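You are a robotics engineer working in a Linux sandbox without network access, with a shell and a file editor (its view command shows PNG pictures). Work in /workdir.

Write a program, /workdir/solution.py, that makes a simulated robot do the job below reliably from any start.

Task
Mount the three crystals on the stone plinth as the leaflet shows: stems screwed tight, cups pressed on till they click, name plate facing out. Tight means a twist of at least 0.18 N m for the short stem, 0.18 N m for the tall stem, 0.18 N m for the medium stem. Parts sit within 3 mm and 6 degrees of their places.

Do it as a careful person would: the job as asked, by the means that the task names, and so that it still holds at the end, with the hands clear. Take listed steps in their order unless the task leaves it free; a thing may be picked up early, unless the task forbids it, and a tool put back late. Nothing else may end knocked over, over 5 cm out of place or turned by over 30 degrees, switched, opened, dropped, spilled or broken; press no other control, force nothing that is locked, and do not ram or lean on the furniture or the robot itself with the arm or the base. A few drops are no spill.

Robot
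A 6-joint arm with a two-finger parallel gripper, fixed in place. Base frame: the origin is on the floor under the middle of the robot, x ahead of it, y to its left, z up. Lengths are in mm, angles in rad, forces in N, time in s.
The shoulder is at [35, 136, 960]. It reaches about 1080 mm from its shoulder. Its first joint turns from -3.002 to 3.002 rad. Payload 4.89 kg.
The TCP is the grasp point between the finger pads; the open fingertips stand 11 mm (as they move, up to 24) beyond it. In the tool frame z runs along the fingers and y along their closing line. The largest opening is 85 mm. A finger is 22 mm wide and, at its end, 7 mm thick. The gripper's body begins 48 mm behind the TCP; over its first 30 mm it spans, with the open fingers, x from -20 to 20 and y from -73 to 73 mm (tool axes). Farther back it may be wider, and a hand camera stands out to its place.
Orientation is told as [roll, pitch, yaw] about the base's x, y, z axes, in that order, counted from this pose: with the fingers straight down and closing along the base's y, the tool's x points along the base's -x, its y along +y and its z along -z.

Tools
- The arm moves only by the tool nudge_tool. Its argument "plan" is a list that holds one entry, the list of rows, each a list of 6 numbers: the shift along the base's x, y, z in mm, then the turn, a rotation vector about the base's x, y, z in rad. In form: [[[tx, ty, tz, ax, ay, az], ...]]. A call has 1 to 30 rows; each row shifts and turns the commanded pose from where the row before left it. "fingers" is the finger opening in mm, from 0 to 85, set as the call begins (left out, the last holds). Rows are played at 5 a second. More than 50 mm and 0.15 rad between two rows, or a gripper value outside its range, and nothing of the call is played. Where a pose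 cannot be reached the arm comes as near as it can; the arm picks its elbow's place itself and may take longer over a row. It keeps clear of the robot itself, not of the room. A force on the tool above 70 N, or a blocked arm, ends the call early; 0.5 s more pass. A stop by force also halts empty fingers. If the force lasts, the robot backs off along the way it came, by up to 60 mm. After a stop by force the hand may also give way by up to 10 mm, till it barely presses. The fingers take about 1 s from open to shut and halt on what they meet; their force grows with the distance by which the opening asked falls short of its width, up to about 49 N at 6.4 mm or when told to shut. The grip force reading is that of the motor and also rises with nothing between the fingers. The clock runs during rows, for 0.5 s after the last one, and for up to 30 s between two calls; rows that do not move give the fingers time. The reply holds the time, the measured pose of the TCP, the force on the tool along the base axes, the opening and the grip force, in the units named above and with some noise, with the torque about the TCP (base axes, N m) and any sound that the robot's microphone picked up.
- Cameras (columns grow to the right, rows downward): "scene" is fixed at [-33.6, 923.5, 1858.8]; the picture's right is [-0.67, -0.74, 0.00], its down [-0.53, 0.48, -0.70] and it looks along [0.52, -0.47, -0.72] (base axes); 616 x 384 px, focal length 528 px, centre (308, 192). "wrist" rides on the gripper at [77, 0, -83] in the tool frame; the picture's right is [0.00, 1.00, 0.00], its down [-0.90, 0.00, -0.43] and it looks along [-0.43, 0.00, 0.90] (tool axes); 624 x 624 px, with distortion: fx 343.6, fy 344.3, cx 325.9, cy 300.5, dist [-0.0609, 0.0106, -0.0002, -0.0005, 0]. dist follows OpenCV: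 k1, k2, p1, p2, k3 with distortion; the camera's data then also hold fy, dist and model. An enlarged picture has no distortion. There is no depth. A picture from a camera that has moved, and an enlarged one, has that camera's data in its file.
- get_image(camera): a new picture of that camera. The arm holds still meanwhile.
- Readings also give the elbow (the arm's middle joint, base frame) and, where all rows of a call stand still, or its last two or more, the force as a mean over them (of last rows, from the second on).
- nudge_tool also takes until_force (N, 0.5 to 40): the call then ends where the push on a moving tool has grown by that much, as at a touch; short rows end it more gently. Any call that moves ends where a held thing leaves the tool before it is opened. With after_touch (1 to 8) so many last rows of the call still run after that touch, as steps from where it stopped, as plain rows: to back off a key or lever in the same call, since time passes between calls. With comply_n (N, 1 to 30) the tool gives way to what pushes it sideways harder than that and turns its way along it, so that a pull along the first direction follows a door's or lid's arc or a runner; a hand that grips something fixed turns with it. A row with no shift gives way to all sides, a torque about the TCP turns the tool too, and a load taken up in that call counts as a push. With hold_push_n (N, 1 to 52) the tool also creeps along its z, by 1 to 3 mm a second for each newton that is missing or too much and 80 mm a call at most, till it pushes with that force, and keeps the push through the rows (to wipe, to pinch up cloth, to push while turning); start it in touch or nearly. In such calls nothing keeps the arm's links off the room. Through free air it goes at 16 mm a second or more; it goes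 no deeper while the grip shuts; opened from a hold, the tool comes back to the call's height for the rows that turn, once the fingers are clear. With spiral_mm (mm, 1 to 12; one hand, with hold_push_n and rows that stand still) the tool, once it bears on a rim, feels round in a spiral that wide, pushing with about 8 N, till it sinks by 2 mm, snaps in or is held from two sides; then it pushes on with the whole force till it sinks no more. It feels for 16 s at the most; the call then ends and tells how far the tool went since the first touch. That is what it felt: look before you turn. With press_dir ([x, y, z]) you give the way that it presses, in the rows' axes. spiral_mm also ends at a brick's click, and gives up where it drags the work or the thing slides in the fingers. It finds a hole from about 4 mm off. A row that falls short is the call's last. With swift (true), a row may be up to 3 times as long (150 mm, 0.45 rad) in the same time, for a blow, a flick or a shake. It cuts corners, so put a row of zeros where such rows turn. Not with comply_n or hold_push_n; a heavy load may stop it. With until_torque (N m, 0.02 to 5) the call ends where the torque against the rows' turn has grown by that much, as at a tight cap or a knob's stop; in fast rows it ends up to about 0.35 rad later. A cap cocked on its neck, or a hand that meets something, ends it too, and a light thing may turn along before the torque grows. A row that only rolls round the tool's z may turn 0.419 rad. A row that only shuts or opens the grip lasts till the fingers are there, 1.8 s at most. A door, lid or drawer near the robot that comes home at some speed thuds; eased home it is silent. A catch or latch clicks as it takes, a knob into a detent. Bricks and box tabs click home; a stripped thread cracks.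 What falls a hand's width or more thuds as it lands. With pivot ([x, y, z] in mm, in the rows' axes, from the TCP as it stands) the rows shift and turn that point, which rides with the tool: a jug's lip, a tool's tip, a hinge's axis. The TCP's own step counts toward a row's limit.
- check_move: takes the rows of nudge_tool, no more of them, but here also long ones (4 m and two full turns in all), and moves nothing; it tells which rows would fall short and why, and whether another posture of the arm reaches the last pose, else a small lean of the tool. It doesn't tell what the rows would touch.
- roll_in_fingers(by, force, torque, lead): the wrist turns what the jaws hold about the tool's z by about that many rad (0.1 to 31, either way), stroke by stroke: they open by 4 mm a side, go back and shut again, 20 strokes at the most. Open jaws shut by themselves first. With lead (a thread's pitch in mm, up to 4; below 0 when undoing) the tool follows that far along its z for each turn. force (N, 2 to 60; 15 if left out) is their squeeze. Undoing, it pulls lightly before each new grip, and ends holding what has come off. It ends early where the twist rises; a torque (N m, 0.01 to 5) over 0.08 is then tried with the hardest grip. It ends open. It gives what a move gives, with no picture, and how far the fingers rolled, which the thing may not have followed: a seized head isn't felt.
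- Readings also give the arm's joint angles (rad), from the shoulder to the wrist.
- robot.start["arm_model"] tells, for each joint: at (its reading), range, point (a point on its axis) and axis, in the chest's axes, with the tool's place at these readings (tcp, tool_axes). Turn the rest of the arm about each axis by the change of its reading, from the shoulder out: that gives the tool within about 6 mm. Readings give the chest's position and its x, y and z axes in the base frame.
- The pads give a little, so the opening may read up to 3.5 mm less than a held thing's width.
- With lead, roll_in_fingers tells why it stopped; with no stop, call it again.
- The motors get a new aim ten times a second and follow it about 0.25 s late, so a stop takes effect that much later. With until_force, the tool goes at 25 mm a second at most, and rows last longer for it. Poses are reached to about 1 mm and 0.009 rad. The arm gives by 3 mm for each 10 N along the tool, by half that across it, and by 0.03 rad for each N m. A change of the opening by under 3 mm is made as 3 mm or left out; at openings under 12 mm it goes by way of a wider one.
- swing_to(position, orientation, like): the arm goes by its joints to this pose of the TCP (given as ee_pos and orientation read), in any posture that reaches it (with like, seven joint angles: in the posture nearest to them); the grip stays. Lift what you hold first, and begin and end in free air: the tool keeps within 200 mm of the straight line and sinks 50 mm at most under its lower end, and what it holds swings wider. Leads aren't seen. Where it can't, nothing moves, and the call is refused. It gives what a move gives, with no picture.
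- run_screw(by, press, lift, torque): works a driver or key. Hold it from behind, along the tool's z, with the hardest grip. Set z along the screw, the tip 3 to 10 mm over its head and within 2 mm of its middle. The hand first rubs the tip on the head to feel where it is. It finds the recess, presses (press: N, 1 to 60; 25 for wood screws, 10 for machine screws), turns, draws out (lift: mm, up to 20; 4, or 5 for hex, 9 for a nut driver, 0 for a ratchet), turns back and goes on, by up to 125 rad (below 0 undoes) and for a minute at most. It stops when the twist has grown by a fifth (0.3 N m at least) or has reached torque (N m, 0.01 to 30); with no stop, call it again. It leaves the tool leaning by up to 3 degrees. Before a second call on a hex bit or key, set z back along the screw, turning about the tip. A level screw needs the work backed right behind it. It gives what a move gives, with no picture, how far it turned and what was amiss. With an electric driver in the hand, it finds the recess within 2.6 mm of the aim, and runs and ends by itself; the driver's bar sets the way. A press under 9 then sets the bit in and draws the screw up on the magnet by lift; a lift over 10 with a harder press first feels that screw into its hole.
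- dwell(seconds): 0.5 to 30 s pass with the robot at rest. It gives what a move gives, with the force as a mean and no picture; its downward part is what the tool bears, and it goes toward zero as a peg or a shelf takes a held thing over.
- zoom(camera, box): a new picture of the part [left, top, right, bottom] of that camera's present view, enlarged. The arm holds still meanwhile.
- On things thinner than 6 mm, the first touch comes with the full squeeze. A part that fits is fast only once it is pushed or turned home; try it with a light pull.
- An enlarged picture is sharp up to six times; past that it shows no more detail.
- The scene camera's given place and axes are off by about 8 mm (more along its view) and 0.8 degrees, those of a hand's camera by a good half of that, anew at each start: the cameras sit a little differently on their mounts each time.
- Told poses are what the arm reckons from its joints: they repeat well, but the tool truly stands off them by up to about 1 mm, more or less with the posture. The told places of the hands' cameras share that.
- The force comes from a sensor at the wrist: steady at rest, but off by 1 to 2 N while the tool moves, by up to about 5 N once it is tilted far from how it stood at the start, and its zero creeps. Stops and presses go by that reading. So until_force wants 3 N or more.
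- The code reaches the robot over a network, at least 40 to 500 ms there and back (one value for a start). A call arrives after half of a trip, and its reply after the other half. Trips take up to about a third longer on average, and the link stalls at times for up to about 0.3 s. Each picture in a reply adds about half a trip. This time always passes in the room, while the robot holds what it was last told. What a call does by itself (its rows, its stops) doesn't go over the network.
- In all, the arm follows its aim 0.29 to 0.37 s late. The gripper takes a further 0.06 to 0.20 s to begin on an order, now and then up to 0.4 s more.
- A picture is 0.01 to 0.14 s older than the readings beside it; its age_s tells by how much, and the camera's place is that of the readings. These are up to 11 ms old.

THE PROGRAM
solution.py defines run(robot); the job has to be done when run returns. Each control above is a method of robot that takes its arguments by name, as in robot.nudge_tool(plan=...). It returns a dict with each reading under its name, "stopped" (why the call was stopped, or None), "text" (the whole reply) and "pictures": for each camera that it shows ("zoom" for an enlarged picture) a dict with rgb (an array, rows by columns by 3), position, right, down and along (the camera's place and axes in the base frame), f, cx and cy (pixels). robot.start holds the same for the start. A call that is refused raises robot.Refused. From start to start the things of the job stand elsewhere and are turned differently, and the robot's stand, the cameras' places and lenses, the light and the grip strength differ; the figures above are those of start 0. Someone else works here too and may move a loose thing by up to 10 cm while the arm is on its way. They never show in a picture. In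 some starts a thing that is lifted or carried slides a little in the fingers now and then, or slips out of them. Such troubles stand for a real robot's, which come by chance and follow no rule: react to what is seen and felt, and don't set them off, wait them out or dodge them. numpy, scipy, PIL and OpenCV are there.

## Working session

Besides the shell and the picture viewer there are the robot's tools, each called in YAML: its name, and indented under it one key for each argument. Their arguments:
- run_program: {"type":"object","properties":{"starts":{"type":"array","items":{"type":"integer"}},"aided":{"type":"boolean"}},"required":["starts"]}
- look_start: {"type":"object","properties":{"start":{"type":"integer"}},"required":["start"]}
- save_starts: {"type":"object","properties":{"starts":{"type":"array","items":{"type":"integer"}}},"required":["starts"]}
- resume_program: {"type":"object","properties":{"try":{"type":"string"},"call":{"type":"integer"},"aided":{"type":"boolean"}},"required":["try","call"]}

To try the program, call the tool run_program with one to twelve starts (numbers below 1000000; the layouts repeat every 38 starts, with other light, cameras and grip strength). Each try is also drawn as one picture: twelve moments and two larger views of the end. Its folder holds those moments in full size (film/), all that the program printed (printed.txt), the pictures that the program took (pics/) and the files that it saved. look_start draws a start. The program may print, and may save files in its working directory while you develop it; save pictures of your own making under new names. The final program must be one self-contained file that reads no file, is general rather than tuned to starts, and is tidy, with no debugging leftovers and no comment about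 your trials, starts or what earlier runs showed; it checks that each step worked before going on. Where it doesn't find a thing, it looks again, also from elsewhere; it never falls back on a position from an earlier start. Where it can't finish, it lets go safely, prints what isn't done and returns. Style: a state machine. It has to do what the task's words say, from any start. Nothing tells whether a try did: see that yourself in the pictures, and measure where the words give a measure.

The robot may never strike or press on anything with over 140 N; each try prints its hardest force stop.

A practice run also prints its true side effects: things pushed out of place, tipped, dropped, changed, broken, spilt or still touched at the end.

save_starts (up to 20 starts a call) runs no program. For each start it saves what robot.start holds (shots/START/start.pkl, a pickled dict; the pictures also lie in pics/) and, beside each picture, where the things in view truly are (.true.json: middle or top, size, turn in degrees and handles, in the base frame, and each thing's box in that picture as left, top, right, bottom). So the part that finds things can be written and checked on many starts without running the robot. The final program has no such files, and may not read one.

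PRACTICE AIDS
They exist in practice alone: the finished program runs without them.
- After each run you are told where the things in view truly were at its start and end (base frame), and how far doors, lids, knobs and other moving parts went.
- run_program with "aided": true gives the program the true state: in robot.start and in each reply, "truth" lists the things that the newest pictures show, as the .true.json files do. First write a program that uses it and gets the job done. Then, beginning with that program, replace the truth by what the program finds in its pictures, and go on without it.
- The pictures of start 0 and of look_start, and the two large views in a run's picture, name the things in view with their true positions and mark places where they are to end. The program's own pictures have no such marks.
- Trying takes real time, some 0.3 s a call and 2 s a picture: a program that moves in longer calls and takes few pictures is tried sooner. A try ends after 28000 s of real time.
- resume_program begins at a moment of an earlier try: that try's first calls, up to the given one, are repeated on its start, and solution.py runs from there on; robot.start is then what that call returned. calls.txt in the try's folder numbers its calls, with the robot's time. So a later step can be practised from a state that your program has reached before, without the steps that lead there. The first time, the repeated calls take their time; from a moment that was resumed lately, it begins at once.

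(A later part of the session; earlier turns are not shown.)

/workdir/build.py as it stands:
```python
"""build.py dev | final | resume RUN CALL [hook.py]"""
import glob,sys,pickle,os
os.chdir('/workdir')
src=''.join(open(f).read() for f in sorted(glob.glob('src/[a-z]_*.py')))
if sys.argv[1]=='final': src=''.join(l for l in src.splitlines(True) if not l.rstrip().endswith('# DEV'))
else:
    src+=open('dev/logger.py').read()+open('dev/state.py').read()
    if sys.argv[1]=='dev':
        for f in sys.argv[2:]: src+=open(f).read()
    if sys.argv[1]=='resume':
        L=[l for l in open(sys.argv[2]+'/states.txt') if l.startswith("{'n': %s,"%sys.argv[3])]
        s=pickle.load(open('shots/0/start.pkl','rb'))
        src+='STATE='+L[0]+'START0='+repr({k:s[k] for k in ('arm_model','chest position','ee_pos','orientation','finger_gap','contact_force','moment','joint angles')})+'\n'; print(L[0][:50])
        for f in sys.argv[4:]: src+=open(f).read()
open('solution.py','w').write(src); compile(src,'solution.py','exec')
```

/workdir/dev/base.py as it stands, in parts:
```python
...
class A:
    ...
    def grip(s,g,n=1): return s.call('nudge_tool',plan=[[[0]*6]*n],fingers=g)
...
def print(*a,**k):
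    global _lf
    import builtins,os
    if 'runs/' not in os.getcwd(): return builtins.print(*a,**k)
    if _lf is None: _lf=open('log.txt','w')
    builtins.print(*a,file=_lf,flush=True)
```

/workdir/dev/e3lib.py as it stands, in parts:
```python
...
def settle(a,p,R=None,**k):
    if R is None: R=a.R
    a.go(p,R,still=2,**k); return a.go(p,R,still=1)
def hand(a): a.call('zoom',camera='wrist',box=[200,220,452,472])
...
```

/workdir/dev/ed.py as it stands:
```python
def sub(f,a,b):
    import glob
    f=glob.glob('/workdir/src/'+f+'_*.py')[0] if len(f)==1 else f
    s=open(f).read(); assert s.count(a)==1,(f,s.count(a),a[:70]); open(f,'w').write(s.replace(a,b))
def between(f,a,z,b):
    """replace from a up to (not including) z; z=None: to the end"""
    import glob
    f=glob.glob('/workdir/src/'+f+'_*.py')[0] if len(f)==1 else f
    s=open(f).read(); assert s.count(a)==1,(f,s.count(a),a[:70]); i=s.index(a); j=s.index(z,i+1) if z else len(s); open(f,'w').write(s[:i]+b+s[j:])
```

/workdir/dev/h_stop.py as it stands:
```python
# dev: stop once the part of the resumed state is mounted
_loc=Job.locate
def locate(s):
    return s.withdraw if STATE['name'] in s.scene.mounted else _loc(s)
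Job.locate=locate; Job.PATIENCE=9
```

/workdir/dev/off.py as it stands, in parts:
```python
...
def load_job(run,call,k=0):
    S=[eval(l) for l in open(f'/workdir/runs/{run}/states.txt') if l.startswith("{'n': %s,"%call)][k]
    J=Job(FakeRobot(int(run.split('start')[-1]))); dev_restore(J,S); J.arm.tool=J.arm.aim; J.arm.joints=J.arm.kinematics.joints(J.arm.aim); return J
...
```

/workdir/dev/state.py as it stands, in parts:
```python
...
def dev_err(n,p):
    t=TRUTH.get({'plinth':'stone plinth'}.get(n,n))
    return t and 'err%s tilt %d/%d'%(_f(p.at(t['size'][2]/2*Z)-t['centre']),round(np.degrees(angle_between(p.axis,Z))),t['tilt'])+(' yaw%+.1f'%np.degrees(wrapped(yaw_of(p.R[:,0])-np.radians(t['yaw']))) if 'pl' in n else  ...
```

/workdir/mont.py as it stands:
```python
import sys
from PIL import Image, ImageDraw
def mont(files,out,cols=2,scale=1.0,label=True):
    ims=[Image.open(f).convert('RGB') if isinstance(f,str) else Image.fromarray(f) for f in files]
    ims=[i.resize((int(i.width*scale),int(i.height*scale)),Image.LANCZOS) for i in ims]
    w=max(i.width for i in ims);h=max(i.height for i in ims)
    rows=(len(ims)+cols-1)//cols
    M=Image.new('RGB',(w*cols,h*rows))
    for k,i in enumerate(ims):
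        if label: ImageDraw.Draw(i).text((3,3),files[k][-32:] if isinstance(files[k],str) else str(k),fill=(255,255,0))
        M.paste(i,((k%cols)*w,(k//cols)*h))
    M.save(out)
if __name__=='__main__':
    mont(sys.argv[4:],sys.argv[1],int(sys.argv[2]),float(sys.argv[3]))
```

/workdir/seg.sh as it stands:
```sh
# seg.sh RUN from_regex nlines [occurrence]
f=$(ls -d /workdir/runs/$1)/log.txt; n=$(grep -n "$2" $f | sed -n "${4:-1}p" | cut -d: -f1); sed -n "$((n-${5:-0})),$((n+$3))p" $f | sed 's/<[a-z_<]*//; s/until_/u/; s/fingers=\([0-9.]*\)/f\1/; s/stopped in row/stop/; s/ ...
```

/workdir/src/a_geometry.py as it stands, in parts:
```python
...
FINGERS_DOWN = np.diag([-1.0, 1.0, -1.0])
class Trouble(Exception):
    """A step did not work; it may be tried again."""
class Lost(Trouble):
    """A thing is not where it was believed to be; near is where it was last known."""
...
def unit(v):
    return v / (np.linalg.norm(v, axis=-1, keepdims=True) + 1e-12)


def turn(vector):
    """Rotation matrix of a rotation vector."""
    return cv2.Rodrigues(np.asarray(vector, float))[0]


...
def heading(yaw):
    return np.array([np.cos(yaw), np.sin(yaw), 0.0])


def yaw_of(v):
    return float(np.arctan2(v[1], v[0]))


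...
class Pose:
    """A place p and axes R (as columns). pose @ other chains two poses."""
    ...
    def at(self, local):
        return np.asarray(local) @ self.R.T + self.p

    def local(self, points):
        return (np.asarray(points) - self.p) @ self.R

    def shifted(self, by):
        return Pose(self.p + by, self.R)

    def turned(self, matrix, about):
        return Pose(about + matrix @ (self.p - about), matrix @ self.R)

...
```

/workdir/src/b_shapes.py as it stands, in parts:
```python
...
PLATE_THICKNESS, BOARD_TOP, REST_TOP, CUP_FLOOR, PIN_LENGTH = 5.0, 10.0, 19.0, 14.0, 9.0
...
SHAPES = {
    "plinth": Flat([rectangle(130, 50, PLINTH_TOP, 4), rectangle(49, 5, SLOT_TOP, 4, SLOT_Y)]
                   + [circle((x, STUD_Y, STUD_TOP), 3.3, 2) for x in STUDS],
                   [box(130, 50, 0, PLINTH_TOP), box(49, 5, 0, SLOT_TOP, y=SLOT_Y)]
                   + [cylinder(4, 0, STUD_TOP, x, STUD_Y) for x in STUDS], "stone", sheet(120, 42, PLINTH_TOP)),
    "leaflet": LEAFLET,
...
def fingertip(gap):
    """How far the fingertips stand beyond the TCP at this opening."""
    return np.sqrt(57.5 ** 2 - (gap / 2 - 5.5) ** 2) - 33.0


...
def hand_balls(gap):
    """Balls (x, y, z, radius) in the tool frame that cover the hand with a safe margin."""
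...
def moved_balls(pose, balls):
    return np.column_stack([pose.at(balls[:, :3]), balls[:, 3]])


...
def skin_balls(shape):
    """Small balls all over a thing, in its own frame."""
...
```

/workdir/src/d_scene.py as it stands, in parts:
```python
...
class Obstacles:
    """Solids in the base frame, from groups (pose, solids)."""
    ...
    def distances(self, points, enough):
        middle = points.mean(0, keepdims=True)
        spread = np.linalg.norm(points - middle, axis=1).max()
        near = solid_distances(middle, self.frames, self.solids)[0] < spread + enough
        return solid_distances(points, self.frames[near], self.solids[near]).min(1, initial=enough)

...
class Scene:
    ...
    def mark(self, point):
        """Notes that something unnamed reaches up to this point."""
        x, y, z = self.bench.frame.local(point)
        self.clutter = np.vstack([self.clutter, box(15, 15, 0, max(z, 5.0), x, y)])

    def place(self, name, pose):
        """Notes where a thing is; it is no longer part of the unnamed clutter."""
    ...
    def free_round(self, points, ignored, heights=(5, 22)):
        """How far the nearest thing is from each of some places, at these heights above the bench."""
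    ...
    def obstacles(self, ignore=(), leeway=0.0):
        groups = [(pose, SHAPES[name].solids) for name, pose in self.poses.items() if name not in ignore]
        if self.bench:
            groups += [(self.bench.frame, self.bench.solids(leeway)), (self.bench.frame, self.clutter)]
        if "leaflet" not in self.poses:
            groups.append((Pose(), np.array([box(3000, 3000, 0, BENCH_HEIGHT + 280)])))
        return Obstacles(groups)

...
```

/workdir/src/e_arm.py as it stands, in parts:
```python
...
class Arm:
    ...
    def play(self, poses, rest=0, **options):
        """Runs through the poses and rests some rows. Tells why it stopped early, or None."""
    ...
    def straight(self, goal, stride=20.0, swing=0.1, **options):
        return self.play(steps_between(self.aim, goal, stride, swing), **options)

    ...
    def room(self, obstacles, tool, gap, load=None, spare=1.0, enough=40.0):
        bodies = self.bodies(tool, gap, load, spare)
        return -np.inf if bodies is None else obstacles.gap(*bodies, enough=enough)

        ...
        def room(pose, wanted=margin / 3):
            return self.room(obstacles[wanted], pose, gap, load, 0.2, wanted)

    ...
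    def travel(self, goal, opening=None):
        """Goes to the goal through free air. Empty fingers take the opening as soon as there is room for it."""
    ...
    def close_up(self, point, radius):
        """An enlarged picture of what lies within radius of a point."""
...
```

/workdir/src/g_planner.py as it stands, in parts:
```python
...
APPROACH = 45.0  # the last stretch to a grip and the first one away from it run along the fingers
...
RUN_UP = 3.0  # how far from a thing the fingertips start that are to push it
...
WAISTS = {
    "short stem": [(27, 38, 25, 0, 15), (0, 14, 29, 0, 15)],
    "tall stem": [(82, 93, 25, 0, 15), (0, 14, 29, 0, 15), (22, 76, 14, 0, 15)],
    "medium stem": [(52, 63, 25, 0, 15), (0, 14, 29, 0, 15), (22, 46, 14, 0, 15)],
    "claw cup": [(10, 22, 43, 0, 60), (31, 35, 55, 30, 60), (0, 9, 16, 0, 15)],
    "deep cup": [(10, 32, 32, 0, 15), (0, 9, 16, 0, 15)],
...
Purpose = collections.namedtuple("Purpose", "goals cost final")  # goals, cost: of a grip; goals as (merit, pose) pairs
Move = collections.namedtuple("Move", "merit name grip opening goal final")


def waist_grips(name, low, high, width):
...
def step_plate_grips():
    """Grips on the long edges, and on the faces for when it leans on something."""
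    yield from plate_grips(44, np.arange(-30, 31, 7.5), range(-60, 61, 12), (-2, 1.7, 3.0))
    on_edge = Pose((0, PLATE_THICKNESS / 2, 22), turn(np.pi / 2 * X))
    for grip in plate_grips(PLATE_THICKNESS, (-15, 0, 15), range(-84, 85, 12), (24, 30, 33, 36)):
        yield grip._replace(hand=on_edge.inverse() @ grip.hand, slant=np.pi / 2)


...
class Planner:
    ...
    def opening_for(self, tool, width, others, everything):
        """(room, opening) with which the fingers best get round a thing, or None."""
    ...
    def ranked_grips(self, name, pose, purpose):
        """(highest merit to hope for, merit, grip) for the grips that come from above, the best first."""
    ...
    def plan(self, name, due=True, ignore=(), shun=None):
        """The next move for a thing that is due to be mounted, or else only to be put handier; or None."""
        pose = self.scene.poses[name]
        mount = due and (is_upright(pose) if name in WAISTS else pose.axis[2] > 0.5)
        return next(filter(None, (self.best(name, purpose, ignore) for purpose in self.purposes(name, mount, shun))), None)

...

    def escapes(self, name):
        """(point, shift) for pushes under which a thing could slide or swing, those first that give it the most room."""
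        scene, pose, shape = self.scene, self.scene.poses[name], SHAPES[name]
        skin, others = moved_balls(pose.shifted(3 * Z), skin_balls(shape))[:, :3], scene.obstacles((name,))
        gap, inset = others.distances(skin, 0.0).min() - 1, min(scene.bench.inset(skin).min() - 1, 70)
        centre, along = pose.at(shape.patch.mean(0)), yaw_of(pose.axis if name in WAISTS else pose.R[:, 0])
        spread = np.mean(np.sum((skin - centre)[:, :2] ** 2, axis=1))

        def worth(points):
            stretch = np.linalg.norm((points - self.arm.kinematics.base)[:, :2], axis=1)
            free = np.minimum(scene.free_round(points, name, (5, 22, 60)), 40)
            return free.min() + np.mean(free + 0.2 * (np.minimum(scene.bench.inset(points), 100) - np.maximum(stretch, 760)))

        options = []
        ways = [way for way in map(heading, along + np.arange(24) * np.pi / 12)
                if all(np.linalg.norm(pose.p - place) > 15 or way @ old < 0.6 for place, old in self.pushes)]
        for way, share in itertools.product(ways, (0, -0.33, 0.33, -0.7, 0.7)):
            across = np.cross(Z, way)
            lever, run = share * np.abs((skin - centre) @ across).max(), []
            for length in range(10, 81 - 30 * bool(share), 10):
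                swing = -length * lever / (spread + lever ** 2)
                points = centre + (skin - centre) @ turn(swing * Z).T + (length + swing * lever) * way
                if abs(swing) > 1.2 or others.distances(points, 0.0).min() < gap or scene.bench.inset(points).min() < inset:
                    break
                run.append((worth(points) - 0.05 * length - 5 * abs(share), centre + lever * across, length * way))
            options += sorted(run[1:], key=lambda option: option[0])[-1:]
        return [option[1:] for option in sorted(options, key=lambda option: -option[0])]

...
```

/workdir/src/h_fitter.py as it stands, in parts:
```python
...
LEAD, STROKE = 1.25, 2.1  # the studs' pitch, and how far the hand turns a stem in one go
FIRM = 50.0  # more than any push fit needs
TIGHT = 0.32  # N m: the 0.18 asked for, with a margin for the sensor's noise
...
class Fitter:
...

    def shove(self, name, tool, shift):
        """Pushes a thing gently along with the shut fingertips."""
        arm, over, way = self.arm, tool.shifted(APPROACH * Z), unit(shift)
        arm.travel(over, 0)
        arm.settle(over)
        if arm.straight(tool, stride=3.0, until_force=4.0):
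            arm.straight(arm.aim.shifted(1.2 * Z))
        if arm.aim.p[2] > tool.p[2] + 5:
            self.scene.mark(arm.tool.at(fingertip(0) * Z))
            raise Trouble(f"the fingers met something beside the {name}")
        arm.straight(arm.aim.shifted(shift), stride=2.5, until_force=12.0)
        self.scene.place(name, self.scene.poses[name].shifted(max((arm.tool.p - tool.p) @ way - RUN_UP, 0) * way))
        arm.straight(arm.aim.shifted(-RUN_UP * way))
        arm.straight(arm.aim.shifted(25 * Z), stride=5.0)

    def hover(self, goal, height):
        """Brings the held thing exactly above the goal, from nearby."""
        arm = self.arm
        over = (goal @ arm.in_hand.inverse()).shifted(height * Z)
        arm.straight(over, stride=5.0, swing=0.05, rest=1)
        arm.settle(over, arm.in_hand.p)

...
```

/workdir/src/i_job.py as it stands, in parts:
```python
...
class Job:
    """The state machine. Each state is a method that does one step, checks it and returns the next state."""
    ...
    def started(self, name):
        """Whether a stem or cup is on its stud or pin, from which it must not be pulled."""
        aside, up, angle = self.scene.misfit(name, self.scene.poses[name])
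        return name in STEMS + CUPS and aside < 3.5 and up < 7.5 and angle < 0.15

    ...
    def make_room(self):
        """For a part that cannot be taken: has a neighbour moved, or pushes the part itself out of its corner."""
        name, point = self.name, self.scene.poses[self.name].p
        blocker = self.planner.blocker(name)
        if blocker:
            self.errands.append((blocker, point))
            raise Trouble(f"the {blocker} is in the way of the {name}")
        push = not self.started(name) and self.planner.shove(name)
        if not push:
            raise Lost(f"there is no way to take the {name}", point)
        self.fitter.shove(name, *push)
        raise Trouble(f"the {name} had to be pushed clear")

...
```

View /tmp/a.png

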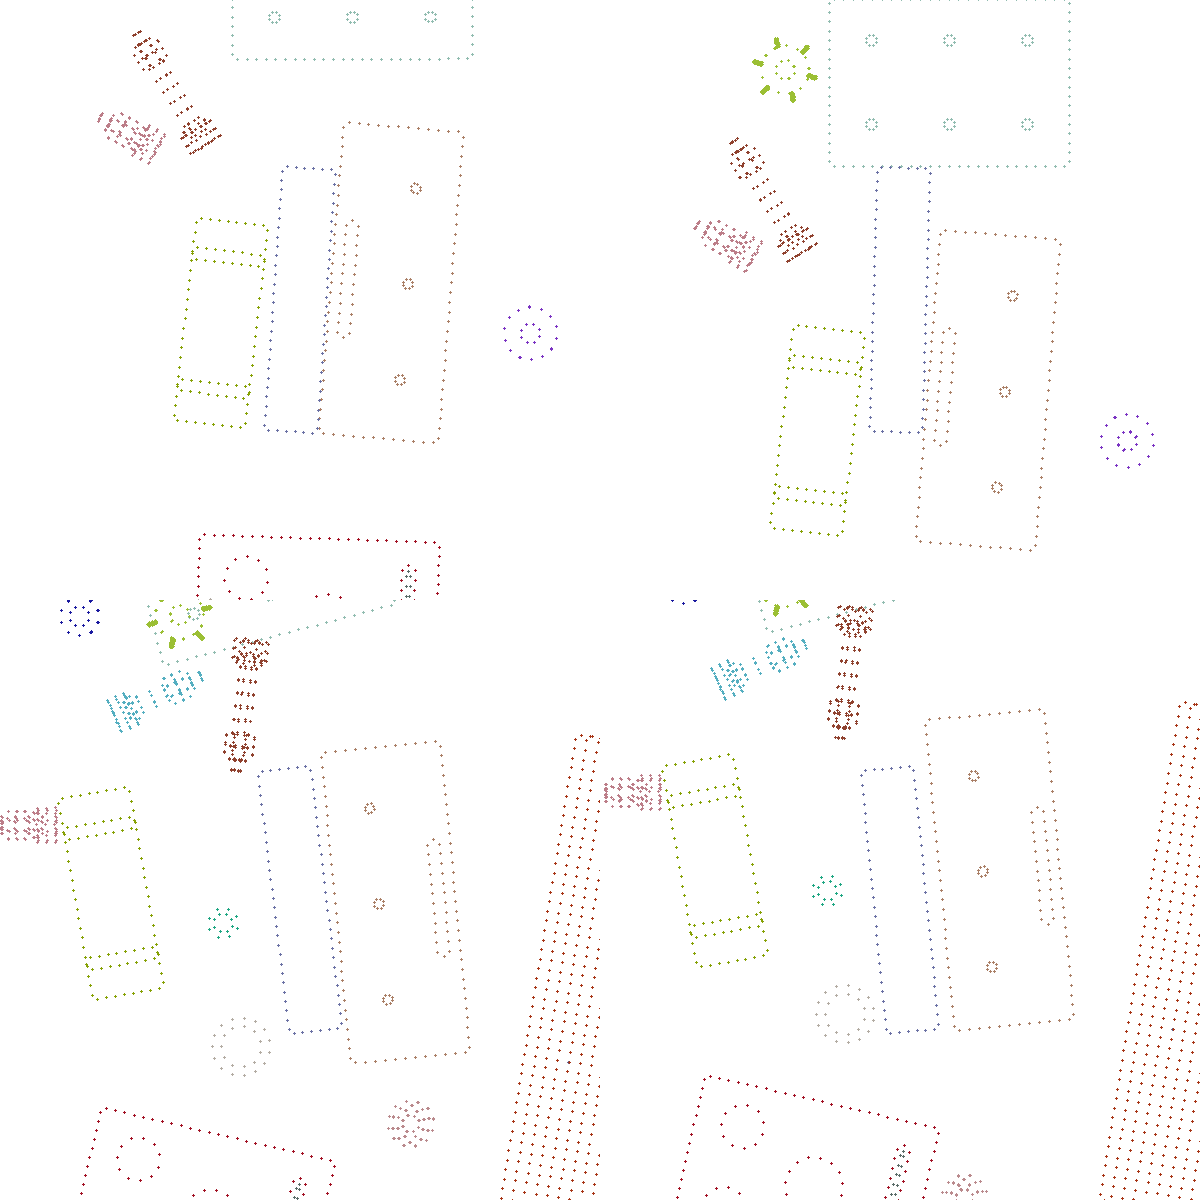

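```bash
cd /workdir && grep -n -A14 '^SHAPES\|"plinth":' src/b_shapes.py | cut -c1-170 | head -70; ./seg.sh 032_start46 'make_room' 16; sed -n 1,203p src/e_arm.py
```

```text
237:TOPS = {"peg board": BOARD_TOP, "crystal board": BOARD_TOP, "plate rest": BOARD_TOP, "plinth": PLINTH_TOP + 3}
238-PEGS = list(itertools.product((-35, 35), (-65, 0, 65)))
239-RINGS = [(0, 9, 24), (-35, -60, 18), (35, -60, 18)]
240-LEAFLET = Flat([loop([(-210, -96, 3), (210, -96, 3), (210, 54, 265), (-210, 54, 265)], 10)],
241-               [box(210, 96 - 4.7 * k, 0, 16.6 * (k + 1), y=4.7 * k) for k in range(16)], "white",
242-               [(x, 75 * t - 21, 134 + 131 * t) for x, t, _ in sheet(195, 0.9, 0)])
243-
244:SHAPES = {
245:    "plinth": Flat([rectangle(130, 50, PLINTH_TOP, 4), rectangle(49, 5, SLOT_TOP, 4, SLOT_Y)]
246-                   + [circle((x, STUD_Y, STUD_TOP), 3.3, 2) for x in STUDS],
247-                   [box(130, 50, 0, PLINTH_TOP), box(49, 5, 0, SLOT_TOP, y=SLOT_Y)]
248-                   + [cylinder(4, 0, STUD_TOP, x, STUD_Y) for x in STUDS], "stone", sheet(120, 42, PLINTH_TOP)),
249-    "leaflet": LEAFLET,
250-    "other leaflet": LEAFLET,
251-    "peg board": Flat([rectangle(70, 100, BOARD_TOP, 5)] + [circle((x, y, 19), 4, 3) for x, y in PEGS],
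252-                      [box(70, 100, 0, BOARD_TOP)] + [cylinder(4.5, 0, 19, x, y) for x, y in PEGS],
253-                      "wood", sheet(62, 92, BOARD_TOP)),
254-    "crystal board": Flat([rectangle(70, 100, BOARD_TOP, 5), rectangle(45, 1.5, 40, 5, HOLDER_Y)]
255-                          + [circle((x, y, 18), r - 3, 5) for x, y, r in RINGS],
256-                          [box(70, 100, 0, BOARD_TOP), box(50, 5.5, 0, 18, y=HOLDER_Y)]
257-                          + [cylinder(r, 0, 18, x, y) for x, y, r in RINGS], "wood", sheet(62, 62, BOARD_TOP)),
258-    "plate rest": Flat([rectangle(85, 30, 9, 5)], [box(85, 30, 0, 10)] + [box(5, 30, 0, REST_TOP, x) for x in (-55, 55)],
259-                       "wood", sheet(80, 25, 9)),
== make_room step plate (call 109, cpu 119, real 539)
#110 fingers 1 f0.0| [614.8,162.9,866.7] [-0.602,0.323,1.389] F[0.9,0.4,-1.5] M[-0.04,-0.06,-0.02] g0.0/35 
#111 travel 13 | [686.7,-60.2,810.3] [0.000,0.002,1.504] F[0.5,-0.2,-0.6] M[0.05,0.07,-0.01] g0.0/35 
#112 shove 16 uforce=4.0| [687.1,-60.2,765.7] [-0.002,0.002,1.504] F[0.1,-0.1,-0.5] M[0.04,0.04,-0.02] g0.0/35 
#113 shove 25 uforce=12.0| [691.0,-0.9,765.5] [-0.002,0.002,1.504] F[0.3,-1.4,-0.5] M[0.05,0.03,-0.02] g0.0/35 
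#114 shove 1 | [690.8,-3.0,765.3] [-0.002,0.002,1.504] F[0.3,-0.1,-0.7] M[0.02,0.03,-0.01] g0.0/35 
#115 shove 6 | [690.7,-3.0,791.1] [-0.002,0.002,1.504] F[0.1,0.1,-1.0] M[0.00,0.01,-0.02] g0.0/35 
Setback: the step plate had to be pushed clear.
== recover step plate (call 115, cpu 123, real 560)
#116 back_off 6 uforce=20.0| [691.2,-3.4,815.7] [-0.002,0.002,1.504] F[0.2,0.6,-1.2] M[-0.07,0.02,-0.03] g0.0/35 
== locate step plate (call 116, cpu 123, real 561)
#117 fingers 1 f85.0| [691.2,-3.5,815.6] [-0.002,0.002,1.504] F[0.1,0.5,-1.3] M[-0.05,0.00,-0.03] g85.1/0 
#118 travel 14 | [751.1,84.5,909.6] [0.280,0.018,0.227] F[-0.1,-0.1,-0.1] M[0.02,0.00,-0.02] g85.1/0 
#119 pic61 look_round
#120 travel 10 | [627.8,135.7,905.9] [-0.271,-0.569,0.483] F[0.6,0.1,0.0] M[-0.01,0.04,0.00] g85.1/0 
#121 pic62 look_round
#122 travel 11 | [721.1,228.3,883.0] [-0.419,0.307,0.673] F[0.4,0.2,-1.6] M[-0.08,0.00,0.00] g85.1/0 
# ---------------------------------------------------------------- moving the arm

EMPTY = 0.8  # shut fingers that read less than this hold nothing


def steps_between(a, b, stride, swing):
    """Poses on the straight way from a to b, without a."""
    shift, spin = b.p - a.p, turn_vector(b.R @ a.R.T)
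    n = int(max(np.linalg.norm(shift) / stride, np.linalg.norm(spin) / swing)) + 1
    return [Pose(a.p + shift * k / n, turn(spin * k / n) @ a.R) for k in range(1, n + 1)]


class Arm:
    """The robot's controls, with the commanded pose tracked and paths kept clear of the scene."""

    def __init__(self, robot, scene):
        self.robot, self.scene = robot, scene
        self.kinematics = Kinematics(robot.start)
        self.lens = robot.start["pictures"]["wrist"]
        self.optics = Optics()
        self.held = None
        self.in_hand = None
        self.heard = ""
        self._read(robot.start)
        self.home = self.aim = self.tool

    def _read(self, reply):
        self.tool = Pose(reply["ee_pos"], Rotation.from_euler("xyz", reply["orientation"]).as_matrix() @ FINGERS_DOWN)
        self.gap = float(np.clip(reply["finger_gap"], 0, 85))
        self.force = np.array(reply.get("mean force") or reply["contact_force"])
        self.moment = np.array(reply["moment"])
        self.joints = np.delete(reply["joint angles"], 2)

    def call(self, control, **arguments):
        try:
            reply = getattr(self.robot, control)(**arguments)
        except self.robot.Refused as refusal:
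            self.aim = self.tool
            raise Trouble(f"{control} was refused: {refusal}") from refusal
        self.heard += " ".join(row for row in reply["text"].splitlines() if row.startswith("heard"))
        if "ee_pos" in reply:
            self._read(reply)
            if reply["stopped"] or "hold_push_n" in arguments:
                self.aim = self.tool
            if self.held and ("left the tool" in (reply["stopped"] or "") or self.gap < EMPTY):
                self._slipped()
            if "blocked" in (reply["stopped"] or ""):
                raise Trouble("the arm met something")
        return reply

    def _slipped(self):
        """Shuts the fingers to feel whether a thing that slipped is gone or has only slid."""
        name, self.held = self.held, None
        self.fingers(0, 3)
        if self.gap >= EMPTY:
            self.held = name
            raise Trouble(f"the {name} slid in the fingers")
        del self.scene.poses[name]
        raise Lost(f"the {name} left the fingers", self.tool.p)

    def play(self, poses, rest=0, **options):
        """Runs through the poses and rests some rows. Tells why it stopped early, or None."""
        poses = list(poses)
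        poses += [poses[-1] if poses else self.aim] * rest
        for first in range(0, len(poses), 30):
            rows = []
            for pose in poses[first:first + 30]:
                shift = np.round(pose.p - self.aim.p, 1)  # rows count in steps of 0.1 mm and 0.01 degrees
                spin = np.radians(np.round(np.degrees(turn_vector(pose.R @ self.aim.R.T)), 2))
                rows.append([*shift.tolist(), *spin.tolist()])
                self.aim = Pose(self.aim.p + shift, turn(spin) @ self.aim.R)
            stopped = self.call("nudge_tool", plan=[rows], **options)["stopped"]
            if stopped:
                return stopped
        return None

    def straight(self, goal, stride=20.0, swing=0.1, **options):
        return self.play(steps_between(self.aim, goal, stride, swing), **options)

    def fingers(self, opening, rest=1):
        self.play([], rest, fingers=float(np.clip(opening, 0, 85)))

    def settle(self, goal, point=(0, 0, 20)):
        """In free air, trims the aim until a point of the tool frame is where the goal has it."""
        for _ in range(3):
            spin = turn_vector(goal.R @ self.tool.R.T)
            spin = 0.7 * spin * (np.linalg.norm(spin) > 0.008)
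            shift = goal.at(point) - Pose(self.tool.p, turn(spin) @ self.tool.R).at(point)
            if not spin.any() and np.linalg.norm(shift * [1, 1, 0.5]) < 0.65:
                break
            if np.linalg.norm(shift) > 15:
                raise Trouble("the arm did not get where it was sent")
            self.play([Pose(self.aim.p + 0.7 * shift, turn(spin) @ self.aim.R)], rest=1)
        self.aim = goal

    def wrist(self, pose=None):
        """The wrist's angles at a pose, or as they are now."""
        q = self.kinematics.joints(pose) if pose else self.joints
        if q is None:
            raise Trouble("a pose is out of reach")
        return self.kinematics.wrist_angles(q)

    def load(self):
        """Balls in the tool frame for the held thing, if any."""
        return moved_balls(self.in_hand, skin_balls(SHAPES[self.held])) if self.held else None

    def bodies(self, tool, gap, load=None, spare=1.0):
        """Balls for the fingers, the hand, the arm and a load (tool frame); None if out of easy reach."""
        q = self.kinematics.easy_joints(tool, spare)
        if q is None:
            return None
        hand = moved_balls(tool, hand_balls(gap))
        fine = hand[:, 3] < 6
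        return [hand[fine], hand[~fine], self.kinematics.link_balls(q)] + ([] if load is None else [moved_balls(tool, load)])

    def room(self, obstacles, tool, gap, load=None, spare=1.0, enough=40.0):
        bodies = self.bodies(tool, gap, load, spare)
        return -np.inf if bodies is None else obstacles.gap(*bodies, enough=enough)

    def _within_reach(self, point, wrist):
        inward = -unit((point - self.kinematics.base) * [1, 1, 0])
        for back in range(0, 300, 8):
            pose = self.kinematics.posed(point + back * inward, wrist)
            if self.kinematics.easy_joints(pose, 0.5) is not None:
                break
        return pose

    def route(self, goal, gap):
        """The lowest clear way to the goal: up, across and down. If need be it bends toward the arm's home."""
        first, last, load = self.wrist(), self.wrist(goal), self.load()
        stride, swing, margin = (25, 0.1, 12) if self.held else (42, 0.12, 25)
        obstacles = {wanted: self.scene.obstacles((self.held,), leeway=wanted + 2) for wanted in (margin, margin / 3)}

        def room(pose, wanted=margin / 3):
            return self.room(obstacles[wanted], pose, gap, load, 0.2, wanted)

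        def leg(a, b, from_wrist, to_wrist):
            turning = np.linalg.norm(to_wrist - from_wrist) + abs(wrapped(yaw_of(b) - yaw_of(a)))
            n = int(max(np.linalg.norm(b - a) / stride, turning / swing)) + 1
            return [self._within_reach(a + t * (b - a), from_wrist + t * (to_wrist - from_wrist))
                    for t in np.arange(1, n + 1) / n]

        leaving, arriving = room(self.aim) - 1.0, room(goal) - 1.0
        if arriving < -3:
            raise Trouble("there is no room where the hand should go")
        low, high = sorted((self.aim.p[2], goal.p[2]))
        levels = [*np.arange(low, high, 40), *np.arange(high, high + 330, 15)]
        for bend, level in itertools.product((0, 0.15, 0.4), levels):
            a, b = (np.append((end.p + bend * (self.home.p - end.p))[:2], max(level, end.p[2])) for end in (self.aim, goal))
            up, across, down = leg(self.aim.p, a, first, first), leg(a, b, first, last), leg(b, goal.p, last, last)
            if (all(room(pose, margin) >= margin for pose in [across[-1], up[-1], *across])
                    and all(room(pose) >= leaving for pose in up) and all(room(pose) >= arriving for pose in down)):
                way = [self.aim]
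                for pose in up + across + down[:-1] + [goal]:
                    if np.linalg.norm(pose.at(100 * np.eye(3)) - way[-1].at(100 * np.eye(3))) > 0.05:
                        way += steps_between(way[-1], pose, 49, 0.148)
                return way[1:]
        raise Trouble("there is no clear way")

    def travel(self, goal, opening=None):
        """Goes to the goal through free air. Empty fingers take the opening as soon as there is room for it."""
        change = not self.held and opening is not None and abs(opening - self.gap) > 1
        if change and self.room(self.scene.obstacles(), self.aim, opening, spare=0) > 15:
            self.fingers(opening)
        stopped = self.play(self.route(goal, round(self.gap)), rest=1)
        if stopped or np.linalg.norm(self.tool.p - goal.p) > 12:
            self.aim = self.tool
            raise Trouble(f"the arm was held up on its way ({stopped})")
        if change and abs(opening - self.gap) > 1.5:
            self.fingers(opening)

    def back_off(self):
        """Rises out of any touch, as far as the arm reaches and nothing is above."""
        obstacles = self.scene.obstacles((self.held,))
        if self.room(obstacles, self.aim, self.gap, self.load(), spare=0) < 12:
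            self.straight(self._within_reach(self.aim.p + 25 * Z, self.wrist()), stride=5.0, until_force=20.0)

    def picture(self, box):
        reply = self.call("zoom", camera="wrist", box=[int(v) for v in box])
        return View.of(reply["pictures"]["zoom"], self.optics, self.gap)

    def close_up(self, point, radius):
        """An enlarged picture of what lies within radius of a point."""
        x, y, depth = (self.tool @ CAMERA @ self.optics.offset).local(point)
        size = len(self.lens["rgb"])
        half = np.clip(self.lens["f"] * radius / max(depth, 1), size / 12, size / 2)
        u, v = np.clip(self.lens["f"] * np.array([x, y]) / max(depth, 1) + [self.lens["cx"], self.lens["cy"]],
                       half, size - half)
        return self.picture([u - half, v - half, u + half, v + half])

    def look_past(self, point, radius):
        """A close-up without what the held thing covers."""
        view = self.close_up(point, radius)
        if self.held:
            view.hide(self.tool.at(self.load()[:, :3]), round(0.03 * view.focal))
        return view

    def viewpoint(self, point, wrist, distance):
        """The tool pose that has the point in the free part of the picture, or None if it is not safe."""
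        pose = self.kinematics.posed(point, wrist, CAMERA.p + distance * unit(np.array([-0.15, 0, 1])))
        return pose if self.room(self.scene.obstacles((self.held,)), pose, 85, self.load()) > 28 else None
```

```bash
cd /workdir && grep -n 'PLINTH_TOP *[,=]\|PLATE_THICKNESS *[,=]\|"step plate"' -A1 src/b_shapes.py | cut -c1-200 | head -20; cat dev/state.py; cat > dev/h_drag.py <<'E'
def make_room(s):
    arm=s.arm; name=s.name; pose=s.scene.poses[name]; pl=s.scene.poses['plinth']
    way=pl.R[:,1]*np.sign(pl.local(pose.p)[1])
    R=turn((yaw_of(way)-np.pi)*Z)@FINGERS_DOWN
    p=pose.at([20,0,PLATE_THICKNESS])+8*way
    for push in (4,8,14):
        tool=Pose(p+fingertip(0)*Z,R); over=tool.shifted(45*Z)
        arm.travel(over,0); arm.settle(over)
        arm.straight(tool.shifted(-4*Z),stride=2.0,until_force=3.0)
        arm.play([],3,hold_push_n=float(push))
        arm.straight(arm.aim.shifted(10*way),stride=1.5,hold_push_n=float(push))
        arm.straight(arm.aim.shifted(45*Z),stride=5.0)
        arm.close_up(pose.p,200); print('DRAG',push,dev_err(name,pose))
        p=p+5*way
    return None
Job.make_room=make_room
E
python build.py resume runs/032_start48 109 dev/h_drag.py
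```

```text
225:PLINTH_TOP, STUD_TOP, STUD_Y, STUD_PITCH = 34.0, 49.0, 14.0, 80.0
226-SLOT_Y, SLOT_TOP = -36.0, 44.0
227:PLATE_THICKNESS, BOARD_TOP, REST_TOP, CUP_FLOOR, PIN_LENGTH = 5.0, 10.0, 19.0, 14.0, 9.0
228-STUDS = (-STUD_PITCH, 0.0, STUD_PITCH)
--
245:    "plinth": Flat([rectangle(130, 50, PLINTH_TOP, 4), rectangle(49, 5, SLOT_TOP, 4, SLOT_Y)]
246-                   + [circle((x, STUD_Y, STUD_TOP), 3.3, 2) for x in STUDS],
--
260:    "step plate": Flat([rectangle(110, 22, PLATE_THICKNESS, 4)]
261-                       + [circle((x, 0, PLATE_THICKNESS), 4.8, 2) for x in STUDS],
--
280:SEATS = {"step plate": np.array([0, STUD_Y, PLINTH_TOP])}
281-SEATS |= {name: np.array([x, STUD_Y, PLINTH_TOP + PLATE_THICKNESS]) for name, x in zip(STEMS, STUDS)}
# dev: keep / restore the job for resume_program
_N0=[0]
_P=lambda p:p and (p.p.round(3).tolist(),p.R.round(6).tolist())
def dev_state(J,state):
    n=_n[0]+_N0[0]; print('== %s %s (call %d, cpu %.0f, real %.0f)'%(state.__name__,J.name,n,_time.process_time(),_time.time()-_t0))
    if not J.surveyed: return
    sc,arm=J.scene,J.arm; b=sc.bench; m=J.move
    S=dict(n=n,state=state.__name__,poses={k:_P(p) for k,p in sc.poses.items()},clutter=sc.clutter.round(0).astype(int).tolist(),bench=(_P(b.frame),b.low.tolist(),b.high.tolist()),offset=_P(arm.optics.offset),tint=arm.optics.tint.tolist(),held=arm.held,in_hand=_P(arm.in_hand),aim=_P(arm.aim),
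        kin={k:np.asarray(v).tolist() for k,v in vars(arm.kinematics).items()},lens={k:float(arm.lens[k]) for k in ('f','cx','cy')},mounted=list(sc.mounted),fastened=list(J.fastened),name=J.name,rest=_P(arm.home),
        move=m and (m.name,_P(m.grip.hand),float(m.grip.width),float(m.grip.slant),float(m.opening),_P(m.goal),m.final),pictured=_P(J.fitter.pictured),clarity=J.fitter.clarity,errands=[(a,None if c is None else list(map(float,c))) for a,c in J.errands],setbacks=J.setbacks,
        near=None if getattr(J.trouble,'near',None) is None else J.trouble.near.tolist())
    open('states.txt','a').write(repr(S)+'\n')
def dev_restore(J,S):
    sc,arm=J.scene,J.arm; Q=lambda v:v and Pose(v[0],Rotation.from_matrix(v[1]).as_matrix())
    sc.poses={n:Q(v) for n,v in S['poses'].items()}; sc.clutter=np.reshape(S['clutter'],(-1,7)).astype(float); sc.bench=Bench(Q(S['bench'][0]),*S['bench'][1:]); sc.mounted=S['mounted']
    arm.kinematics.__dict__={k:np.array(v) for k,v in S['kin'].items()}; arm.lens=dict(S['lens'],rgb=np.zeros((624,624,3))); arm.optics.offset=Q(S['offset']); arm.optics.tint=np.array(S['tint'])
    arm.held=S['held']; arm.in_hand=Q(S['in_hand']); arm.aim=Q(S['aim']); J.fastened=set(S['fastened']); J.name=S['name']; arm.home=Q(S['rest']); J.surveyed=True; m=S['move']
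    J.move=m and Move(0,m[0],Grip(Q(m[1]),m[2],m[3],0),m[4],Q(m[5]),m[6]); J.fitter.pictured=Q(S['pictured']); J.fitter.clarity=S['clarity']; J.errands=[(a,c and np.array(c)) for a,c in S['errands']]; J.setbacks=S['setbacks']
    if S['near']: J.trouble=Lost('',np.array(S['near']))
def dev_first(J,state):
    if 'STATE' not in globals(): return state
    _N0[0]=STATE['n']; dev_restore(J,STATE); J.arm.robot.gap=J.arm.gap
    return globals().get('dev_hook',lambda J,s:s)(J,getattr(J,STATE['state']))
def dev_err(n,p):
    t=TRUTH.get({'plinth':'stone plinth'}.get(n,n))
    return t and 'err%s tilt %d/%d'%(_f(p.at(t['size'][2]/2*Z)-t['centre']),round(np.degrees(angle_between(p.axis,Z))),t['tilt'])+(' yaw%+.1f'%np.degrees(wrapped(yaw_of(p.R[:,0])-np.radians(t['yaw']))) if 'pl' in n else '') or ''
{'n': 109, 'state': 'decide', 'poses': {'plinth': 
```

resume_program:
  try: "032_start48"
  call: 109
  aided: true

```text
start 48: the program ran to its end; ended at 245 s after 23 calls; force stops 0; side effects: none; picture: runs/033_start48/film.png
truly, at the start (base frame, mm): stone plinth middle [904.0, 251.0, 764.0], turned 95.0 degrees; step plate middle [667.0, 258.0, 761.0], turned -80.0 degrees; name plate middle [814.0, -28.0, 765.0], turned -103.0 degrees; rose quartz ball middle [776.0, 131.0, 764.0], turned 129.0 degrees; amethyst point middle [761.0, 233.0, 778.0], turned 152.0 degrees; selenite tower middle [917.0, 66.0, 774.0], turned -173.0 degrees; short stem middle [594.0, 315.0, 753.0], turned -103.0 degrees; claw cup middle [724.0, 490.0, 767.0], turned -166.0 degrees; tall stem middle [778.0, 414.0, 757.0], turned -34.0 degrees; deep cup middle [641.0, 489.0, 756.0], turned 174.0 degrees; medium stem middle [706.0, 422.0, 753.0], turned -51.0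 degrees; wide cup middle [730.0, 563.0, 760.0], turned 162.0 degrees
truly, at the end (base frame, mm): stone plinth middle [904.0, 251.0, 764.0], turned 95.0 degrees; step plate middle [807.0, 251.0, 742.0], turned -85.0 degrees; name plate middle [814.0, -28.0, 765.0], turned -103.0 degrees; rose quartz ball middle [776.0, 131.0, 764.0], turned 129.0 degrees; amethyst point middle [761.0, 233.0, 778.0], turned 152.0 degrees; selenite tower middle [917.0, 66.0, 774.0], turned -173.0 degrees; short stem middle [594.0, 315.0, 753.0], turned -103.0 degrees; claw cup middle [724.0, 490.0, 767.0], turned -166.0 degrees; tall stem middle [778.0, 414.0, 757.0], turned -34.0 degrees; deep cup middle [641.0, 489.0, 756.0], turned 174.0 degrees; medium stem middle [706.0, 422.0, 754.0], turned -51.0 degrees; wide cup middle [730.0, 563.0, 760.0], turned 162.0 degrees; plate rest middle [667.0, 258.0, 749.0], turned -80.0 degrees; crystal board middle [741.0, -11.0, 749.0], turned -103.0 degrees; crystal stand leaflet middle [1117.0, 164.0, 873.0], turned -100.0 degrees; peg board middle [790.0, 541.0, 749.0], turned -75.0 degrees
```

```bash
cd /workdir && cut -c1-170 runs/033_start48/log.txt
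```

```text
== decide step plate (call 109, cpu 0, real 94)
MISFIT step plate 65.9 -33.1 0.025
MISFIT step plate 65.9 -33.1 0.025
== make_room step plate (call 109, cpu 1, real 95)
#110 t198 fingers<travel<make_room 1 fingers=0.0| [793.4,364.0,877.1] [-0.203,0.461,1.525] F[0.3,0.2,0.2] M[-0.01,0.07,-0.03] g0.0/30 
#111 t202 travel<make_room 14 | [818.8,231.8,814.0] [0.003,0.002,0.096] F[0.3,0.1,0.3] M[-0.03,0.03,-0.01] g0.0/31 
#112 t207 make_room 25 until_force=3.0| [818.4,232.1,768.6] [0.002,0.004,0.098] F[-1.0,-0.3,2.2] M[-0.02,-0.03,-0.01] g0.0/30 stopped in row 25: touch
#113 t209 make_room 3 hold_push_n=4.0| [818.3,232.1,768.5] [0.002,0.002,0.098] F[-1.2,-0.3,3.5] M[0.02,-0.02,-0.01] g0.0/32 
#114 t211 make_room 7 hold_push_n=4.0| [809.8,231.2,768.6] [0.002,0.000,0.098] F[2.3,0.5,3.2] M[-0.04,0.00,0.00] g0.0/31 
#115 t214 make_room 10 | [808.7,231.1,811.9] [0.002,0.004,0.098] F[-0.2,0.3,-0.8] M[-0.07,-0.05,-0.01] g0.0/30 
#116 pic0 make_room
DRAG 4 err[2.2,-0.2,0.4] tilt 0/0 yaw+0.9
#117 t215 travel<make_room 4 | [812.9,231.5,811.4] [0.002,0.004,0.098] F[0.6,0.1,-0.1] M[-0.02,0.06,0.00] g0.0/31 
#118 t216 settle<make_room 2 | [812.7,231.6,814.0] [0.002,0.004,0.098] F[-0.1,0.1,0.0] M[-0.03,-0.02,-0.02] g0.0/30 
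#119 t217 settle<make_room 2 | [814.1,231.5,813.7] [0.002,0.004,0.098] F[0.0,-0.2,0.1] M[0.01,-0.01,-0.01] g0.0/30 
#120 t223 make_room 25 until_force=3.0| [814.0,231.7,768.7] [0.002,0.004,0.098] F[-0.3,0.5,0.3] M[-0.09,-0.06,0.01] g0.0/32 stopped in row 25: touch
#121 t224 make_room 3 hold_push_n=8.0| [814.1,231.7,768.5] [0.002,0.002,0.098] F[-2.8,0.3,8.0] M[-0.13,0.00,0.01] g0.0/32 
#122 t226 make_room 7 hold_push_n=8.0| [806.5,231.2,768.5] [-0.002,-0.003,0.096] F[4.5,1.1,8.3] M[-0.08,0.04,-0.04] g0.0/32 
#123 t229 make_room 10 | [803.9,231.1,809.2] [-0.002,-0.003,0.096] F[-0.1,0.1,-0.2] M[-0.03,-0.04,-0.01] g0.0/31 
#124 pic1 make_room
DRAG 8 err[9.2,0.8,0.4] tilt 0/0 yaw+1.9
#125 t231 travel<make_room 4 | [806.2,231.1,809.4] [0.000,0.005,0.096] F[-0.4,0.4,0.4] M[-0.05,-0.07,0.00] g0.0/31 
#126 t232 settle<make_room 2 | [807.5,230.9,812.5] [0.000,0.005,0.096] F[-0.3,0.5,0.0] M[-0.10,-0.07,-0.03] g0.0/30 
#127 t233 settle<make_room 2 | [808.3,231.4,813.4] [0.000,0.005,0.096] F[0.1,0.4,-0.1] M[-0.05,0.00,-0.02] g0.0/30 
#128 t238 make_room 25 until_force=3.0| [809.3,230.8,768.5] [0.000,0.005,0.096] F[0.2,0.6,0.0] M[-0.14,-0.01,0.01] g0.0/32 stopped in row 25: touch
#129 t240 make_room 3 hold_push_n=14.0| [809.2,230.8,768.4] [0.000,0.002,0.096] F[-4.6,-0.3,12.9] M[-0.12,0.06,0.01] g0.0/32 
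#130 t242 make_room 7 hold_push_n=14.0| [802.2,230.3,768.3] [0.002,-0.005,0.094] F[6.8,1.9,13.7] M[-0.07,0.10,-0.01] g0.0/31 
#131 t245 make_room 10 | [798.5,230.3,806.5] [-0.003,0.005,0.094] F[-0.1,-0.2,-0.4] M[0.03,-0.04,-0.02] g0.0/31 
#132 pic2 make_room
DRAG 14 err[17.2,1.8,0.4] tilt 0/0 yaw+1.9
```

```bash
cd /workdir && cat > /tmp/e.py <<'E'
exec(open('/workdir/dev/ed.py').read())
sub('g','range(-60, 61, 12), (-2, 1.7, 3.0))','range(-96, 97, 12), (-2, 1.7, 3.0))')
sub('g','Move = collections.namedtuple("Move", "merit name grip opening goal final")\n','Move = collections.namedtuple("Move", "merit name grip opening goal final")\nShove = collections.namedtuple("Shove", "name tool shift on_top")  # on_top: the fingertips drag instead of pushing\n')
between('g','    def escapes(self, name):',None,'''    def takeable(self, name, pose, others):
        """Whether the fingers could get round a thing that lay there."""
        grips = [grip for _, _, grip in self.ranked_grips(name, pose, Purpose(None, lambda grip: 0.0, False))]
        return any(self.opening_for(pose @ grip.hand, grip.width + 3, others, others) for grip in grips[::len(grips) // 60 + 1])

    def escapes(self, name):
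        """(point, shift) for pushes under which a thing could slide or swing, those first that set it free."""
        scene, pose, shape = self.scene, self.scene.poses[name], SHAPES[name]
        skin, others = moved_balls(pose.shifted(3 * Z), skin_balls(shape))[:, :3], scene.obstacles((name,))
        gap, inset = others.distances(skin, 2.0).min() - 1, min(scene.bench.inset(skin).min() - 1, 70)
        centre, along = pose.at(shape.patch.mean(0)), yaw_of(pose.axis if name in WAISTS else pose.R[:, 0])
        spread = np.mean(np.sum((skin - centre)[:, :2] ** 2, axis=1))

        def worth(points):
            stretch = np.linalg.norm((points - self.arm.kinematics.base)[:, :2], axis=1)
            free = np.minimum(scene.free_round(points, name, (5, 22, 60)), 40)
            return free.min() + np.mean(free + 0.2 * (np.minimum(scene.bench.inset(points), 100) - np.maximum(stretch, 760)))

        options = []
        ways = [way for way in map(heading, along + np.arange(24) * np.pi / 12)
                if all(np.linalg.norm(pose.p - place) > 15 or way @ old < 0.6 for place, old in self.pushes)]
        for way, share in itertools.product(ways, (0, -0.33, 0.33, -0.7, 0.7)):
            across = np.cross(Z, way)
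            lever, run = share * np.abs((skin - centre) @ across).max(), []
            for length in range(10, 51 if share else 81 + 40 * (name == "step plate"), 10):
                swing = -length * lever / (spread + lever ** 2)
                there = pose.turned(turn(swing * Z), centre).shifted((length + swing * lever) * way)
                points = there.at(pose.local(skin))
                if abs(swing) > 1.2 or others.distances(points, 2.0).min() < gap or scene.bench.inset(points).min() < inset:
                    break
                if length > 10 and all(np.linalg.norm(there.p - place) > 15 for place, _ in self.pushes):
                    run.append((worth(points) - 0.05 * length - 5 * abs(share), there, lever * across, length * way))
            options += sorted(run[:-1], key=lambda option: option[0])[-1:] + run[-1:]
        options = sorted(options, key=lambda option: -option[0])
        options[:24] = sorted(options[:24], key=lambda option: not self.takeable(name, option[1], others))
        return [(centre + lever, shift, lever.any()) for _, _, lever, shift in options]

    def shoves(self, name):
        """Ways to set the shut fingertips on or behind a thing and move it, the most useful first."""
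        pose, shape = self.scene.poses[name], SHAPES[name]
        itself, tips = Obstacles([(pose, shape.solids)]), hand_balls(0)[hand_balls(0)[:, 3] < 6]
        low, high = np.sort(pose.at(skin_balls(shape)[:, :3])[:, 2])[[0, -1]]
        leans = [np.eye(3)] + [turn(tilt * heading(k * np.pi / 4)) for tilt in (0.3, 0.6, 0.9) for k in range(8)]

        def tools(point, way, levels):
            for level, lean, quarter in itertools.product(levels, leans, range(4)):
                R = lean @ turn((yaw_of(way) + quarter * np.pi / 2) * Z) @ FINGERS_DOWN
                tool = Pose(point - fingertip(0) * R[:, 2], R)
                yield tool.shifted((level - tool.at(tips[:, :3])[:, 2].min()) * Z)

        for point, shift, swings in self.escapes(name):
            way = unit(shift)
            if high - low < 9 and not swings:
                yield from (Shove(name, tool, shift, True) for tool in tools(point, way, [high + 1]))
            for tool in tools(point - (shape.size + 20) * way, way, np.arange(low + 1.7, high - 1, 5)[:5]):
                for _ in range(8):
                    tool = tool.shifted((itself.gap(moved_balls(tool, tips)) - RUN_UP) * way)
                if itself.gap(moved_balls(tool.shifted(3 * RUN_UP * way), tips)) < -2:
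                    yield Shove(name, tool, shift, False)

    def shove(self, name):
        """A shove that gets a thing out of a corner and for which the hand has room, or None."""
        others, everything = self.scene.obstacles((name,)), self.scene.obstacles()

        def clear(obstacles, tool, shifts):
            return all(self.arm.room(obstacles, tool.shifted(shift), 0, spare=0.6, enough=1) > 0 for shift in shifts)

        for shove in self.shoves(name):
            if (clear(everything, shove.tool, (up * Z for up in (0, 8, 18, 30, APPROACH)))
                    and clear(others, shove.tool, (t * shove.shift + up * Z for up in (0, 25) for t in np.linspace(1, 0, 9)))):
                self.pushes.append((self.scene.poses[name].p, unit(shove.shift)))
                return shove
        return None


''')
between('h','    def shove(self, name, tool, shift):','    def hover(','''    def shove(self, name, tool, shift, on_top):
        """With the shut fingertips, pushes a thing gently along or drags a plate by its top."""
        arm, over, way = self.arm, tool.shifted(APPROACH * Z), unit(shift)
        arm.travel(over, 0)
        arm.settle(over)
        if arm.straight(tool.shifted(-5 * on_top * Z), stride=2.0, until_force=4.0) and not on_top:
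            arm.straight(arm.aim.shifted(1.2 * Z))
        if arm.aim.p[2] > tool.p[2] + 5:
            self.scene.mark(arm.tool.at(fingertip(0) * Z))
            raise Trouble(f"the fingers met something beside the {name}")
        if on_top:
            arm.play([], 3, hold_push_n=DRAG, press_dir=[0, 0, -1])
            arm.straight(arm.aim.shifted(shift), stride=2.5, hold_push_n=DRAG, press_dir=[0, 0, -1])
        else:
            arm.straight(arm.aim.shifted(shift), stride=2.5, until_force=12.0)
            arm.straight(arm.aim.shifted(-RUN_UP * way))
        self.scene.place(name, self.scene.poses[name].shifted(max((arm.tool.p - tool.p) @ way, 0) * way))
        arm.straight(arm.aim.shifted(25 * Z), stride=5.0)

''')
sub('h','FIRM = 50.0','DRAG = 11.0  # the push with which the fingertips take a plate along\nFIRM = 50.0')
sub('i','''        push = not self.started(name) and self.planner.shove(name)
        if not push:
            raise Lost(f"there is no way to take the {name}", point)
        self.fitter.shove(name, *push)''','''        shove = not self.started(name) and self.planner.shove(name)
        if not shove:
            raise Lost(f"there is no way to take the {name}", point)
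        self.fitter.shove(*shove)''')
E
python /tmp/e.py; cat > /tmp/a.py <<'E'
exec(open('/workdir/dev/off.py').read())
for run,call in (('032_start46',109),('032_start48',109),('032_start46',137),('032_start46',348)):
    J=load_job(run,call,-1); t=time.time(); m=J.planner.plan('step plate'); print(run,call,m and (m.grip.hand.p,m.final),round(time.time()-t,1))
    if not m:
        t=time.time(); s=J.planner.shove('step plate'); pl=J.scene.poses['plinth']; print(s and (s.shift@pl.R,s.on_top,s.tool.axis),round(time.time()-t,1))
        J.scene.poses['step plate']=J.scene.poses['step plate'].shifted(s.shift); m=J.planner.plan('step plate'); print('  then',m and (m.grip.hand.p,m.final))
E
OMP_NUM_THREADS=1 timeout 500 python /tmp/a.py
```

```text
032_start46 109 None 0.9
(array([50.  ,  0.53,  0.  ]), False, array([ 0.,  0., -1.])) 1.0
  then (array([-84.  ,   0.  ,  23.78]), True)
032_start48 109 None 1.1
(array([-48.6 ,  11.74,   0.  ]), False, array([ 0.,  0., -1.])) 3.1
  then (array([ 0.  ,  0.  , 23.78]), True)
032_start46 137 (array([96.  ,  0.  , 23.78]), True) 0.2
032_start46 348 (array([-72.  ,   0.  ,  23.78]), True) 0.2
```

```bash
cd /workdir && python build.py resume runs/032_start46 109 dev/h_stop.py
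```

```text
{'n': 109, 'state': 'decide', 'poses': {'plinth': 
```

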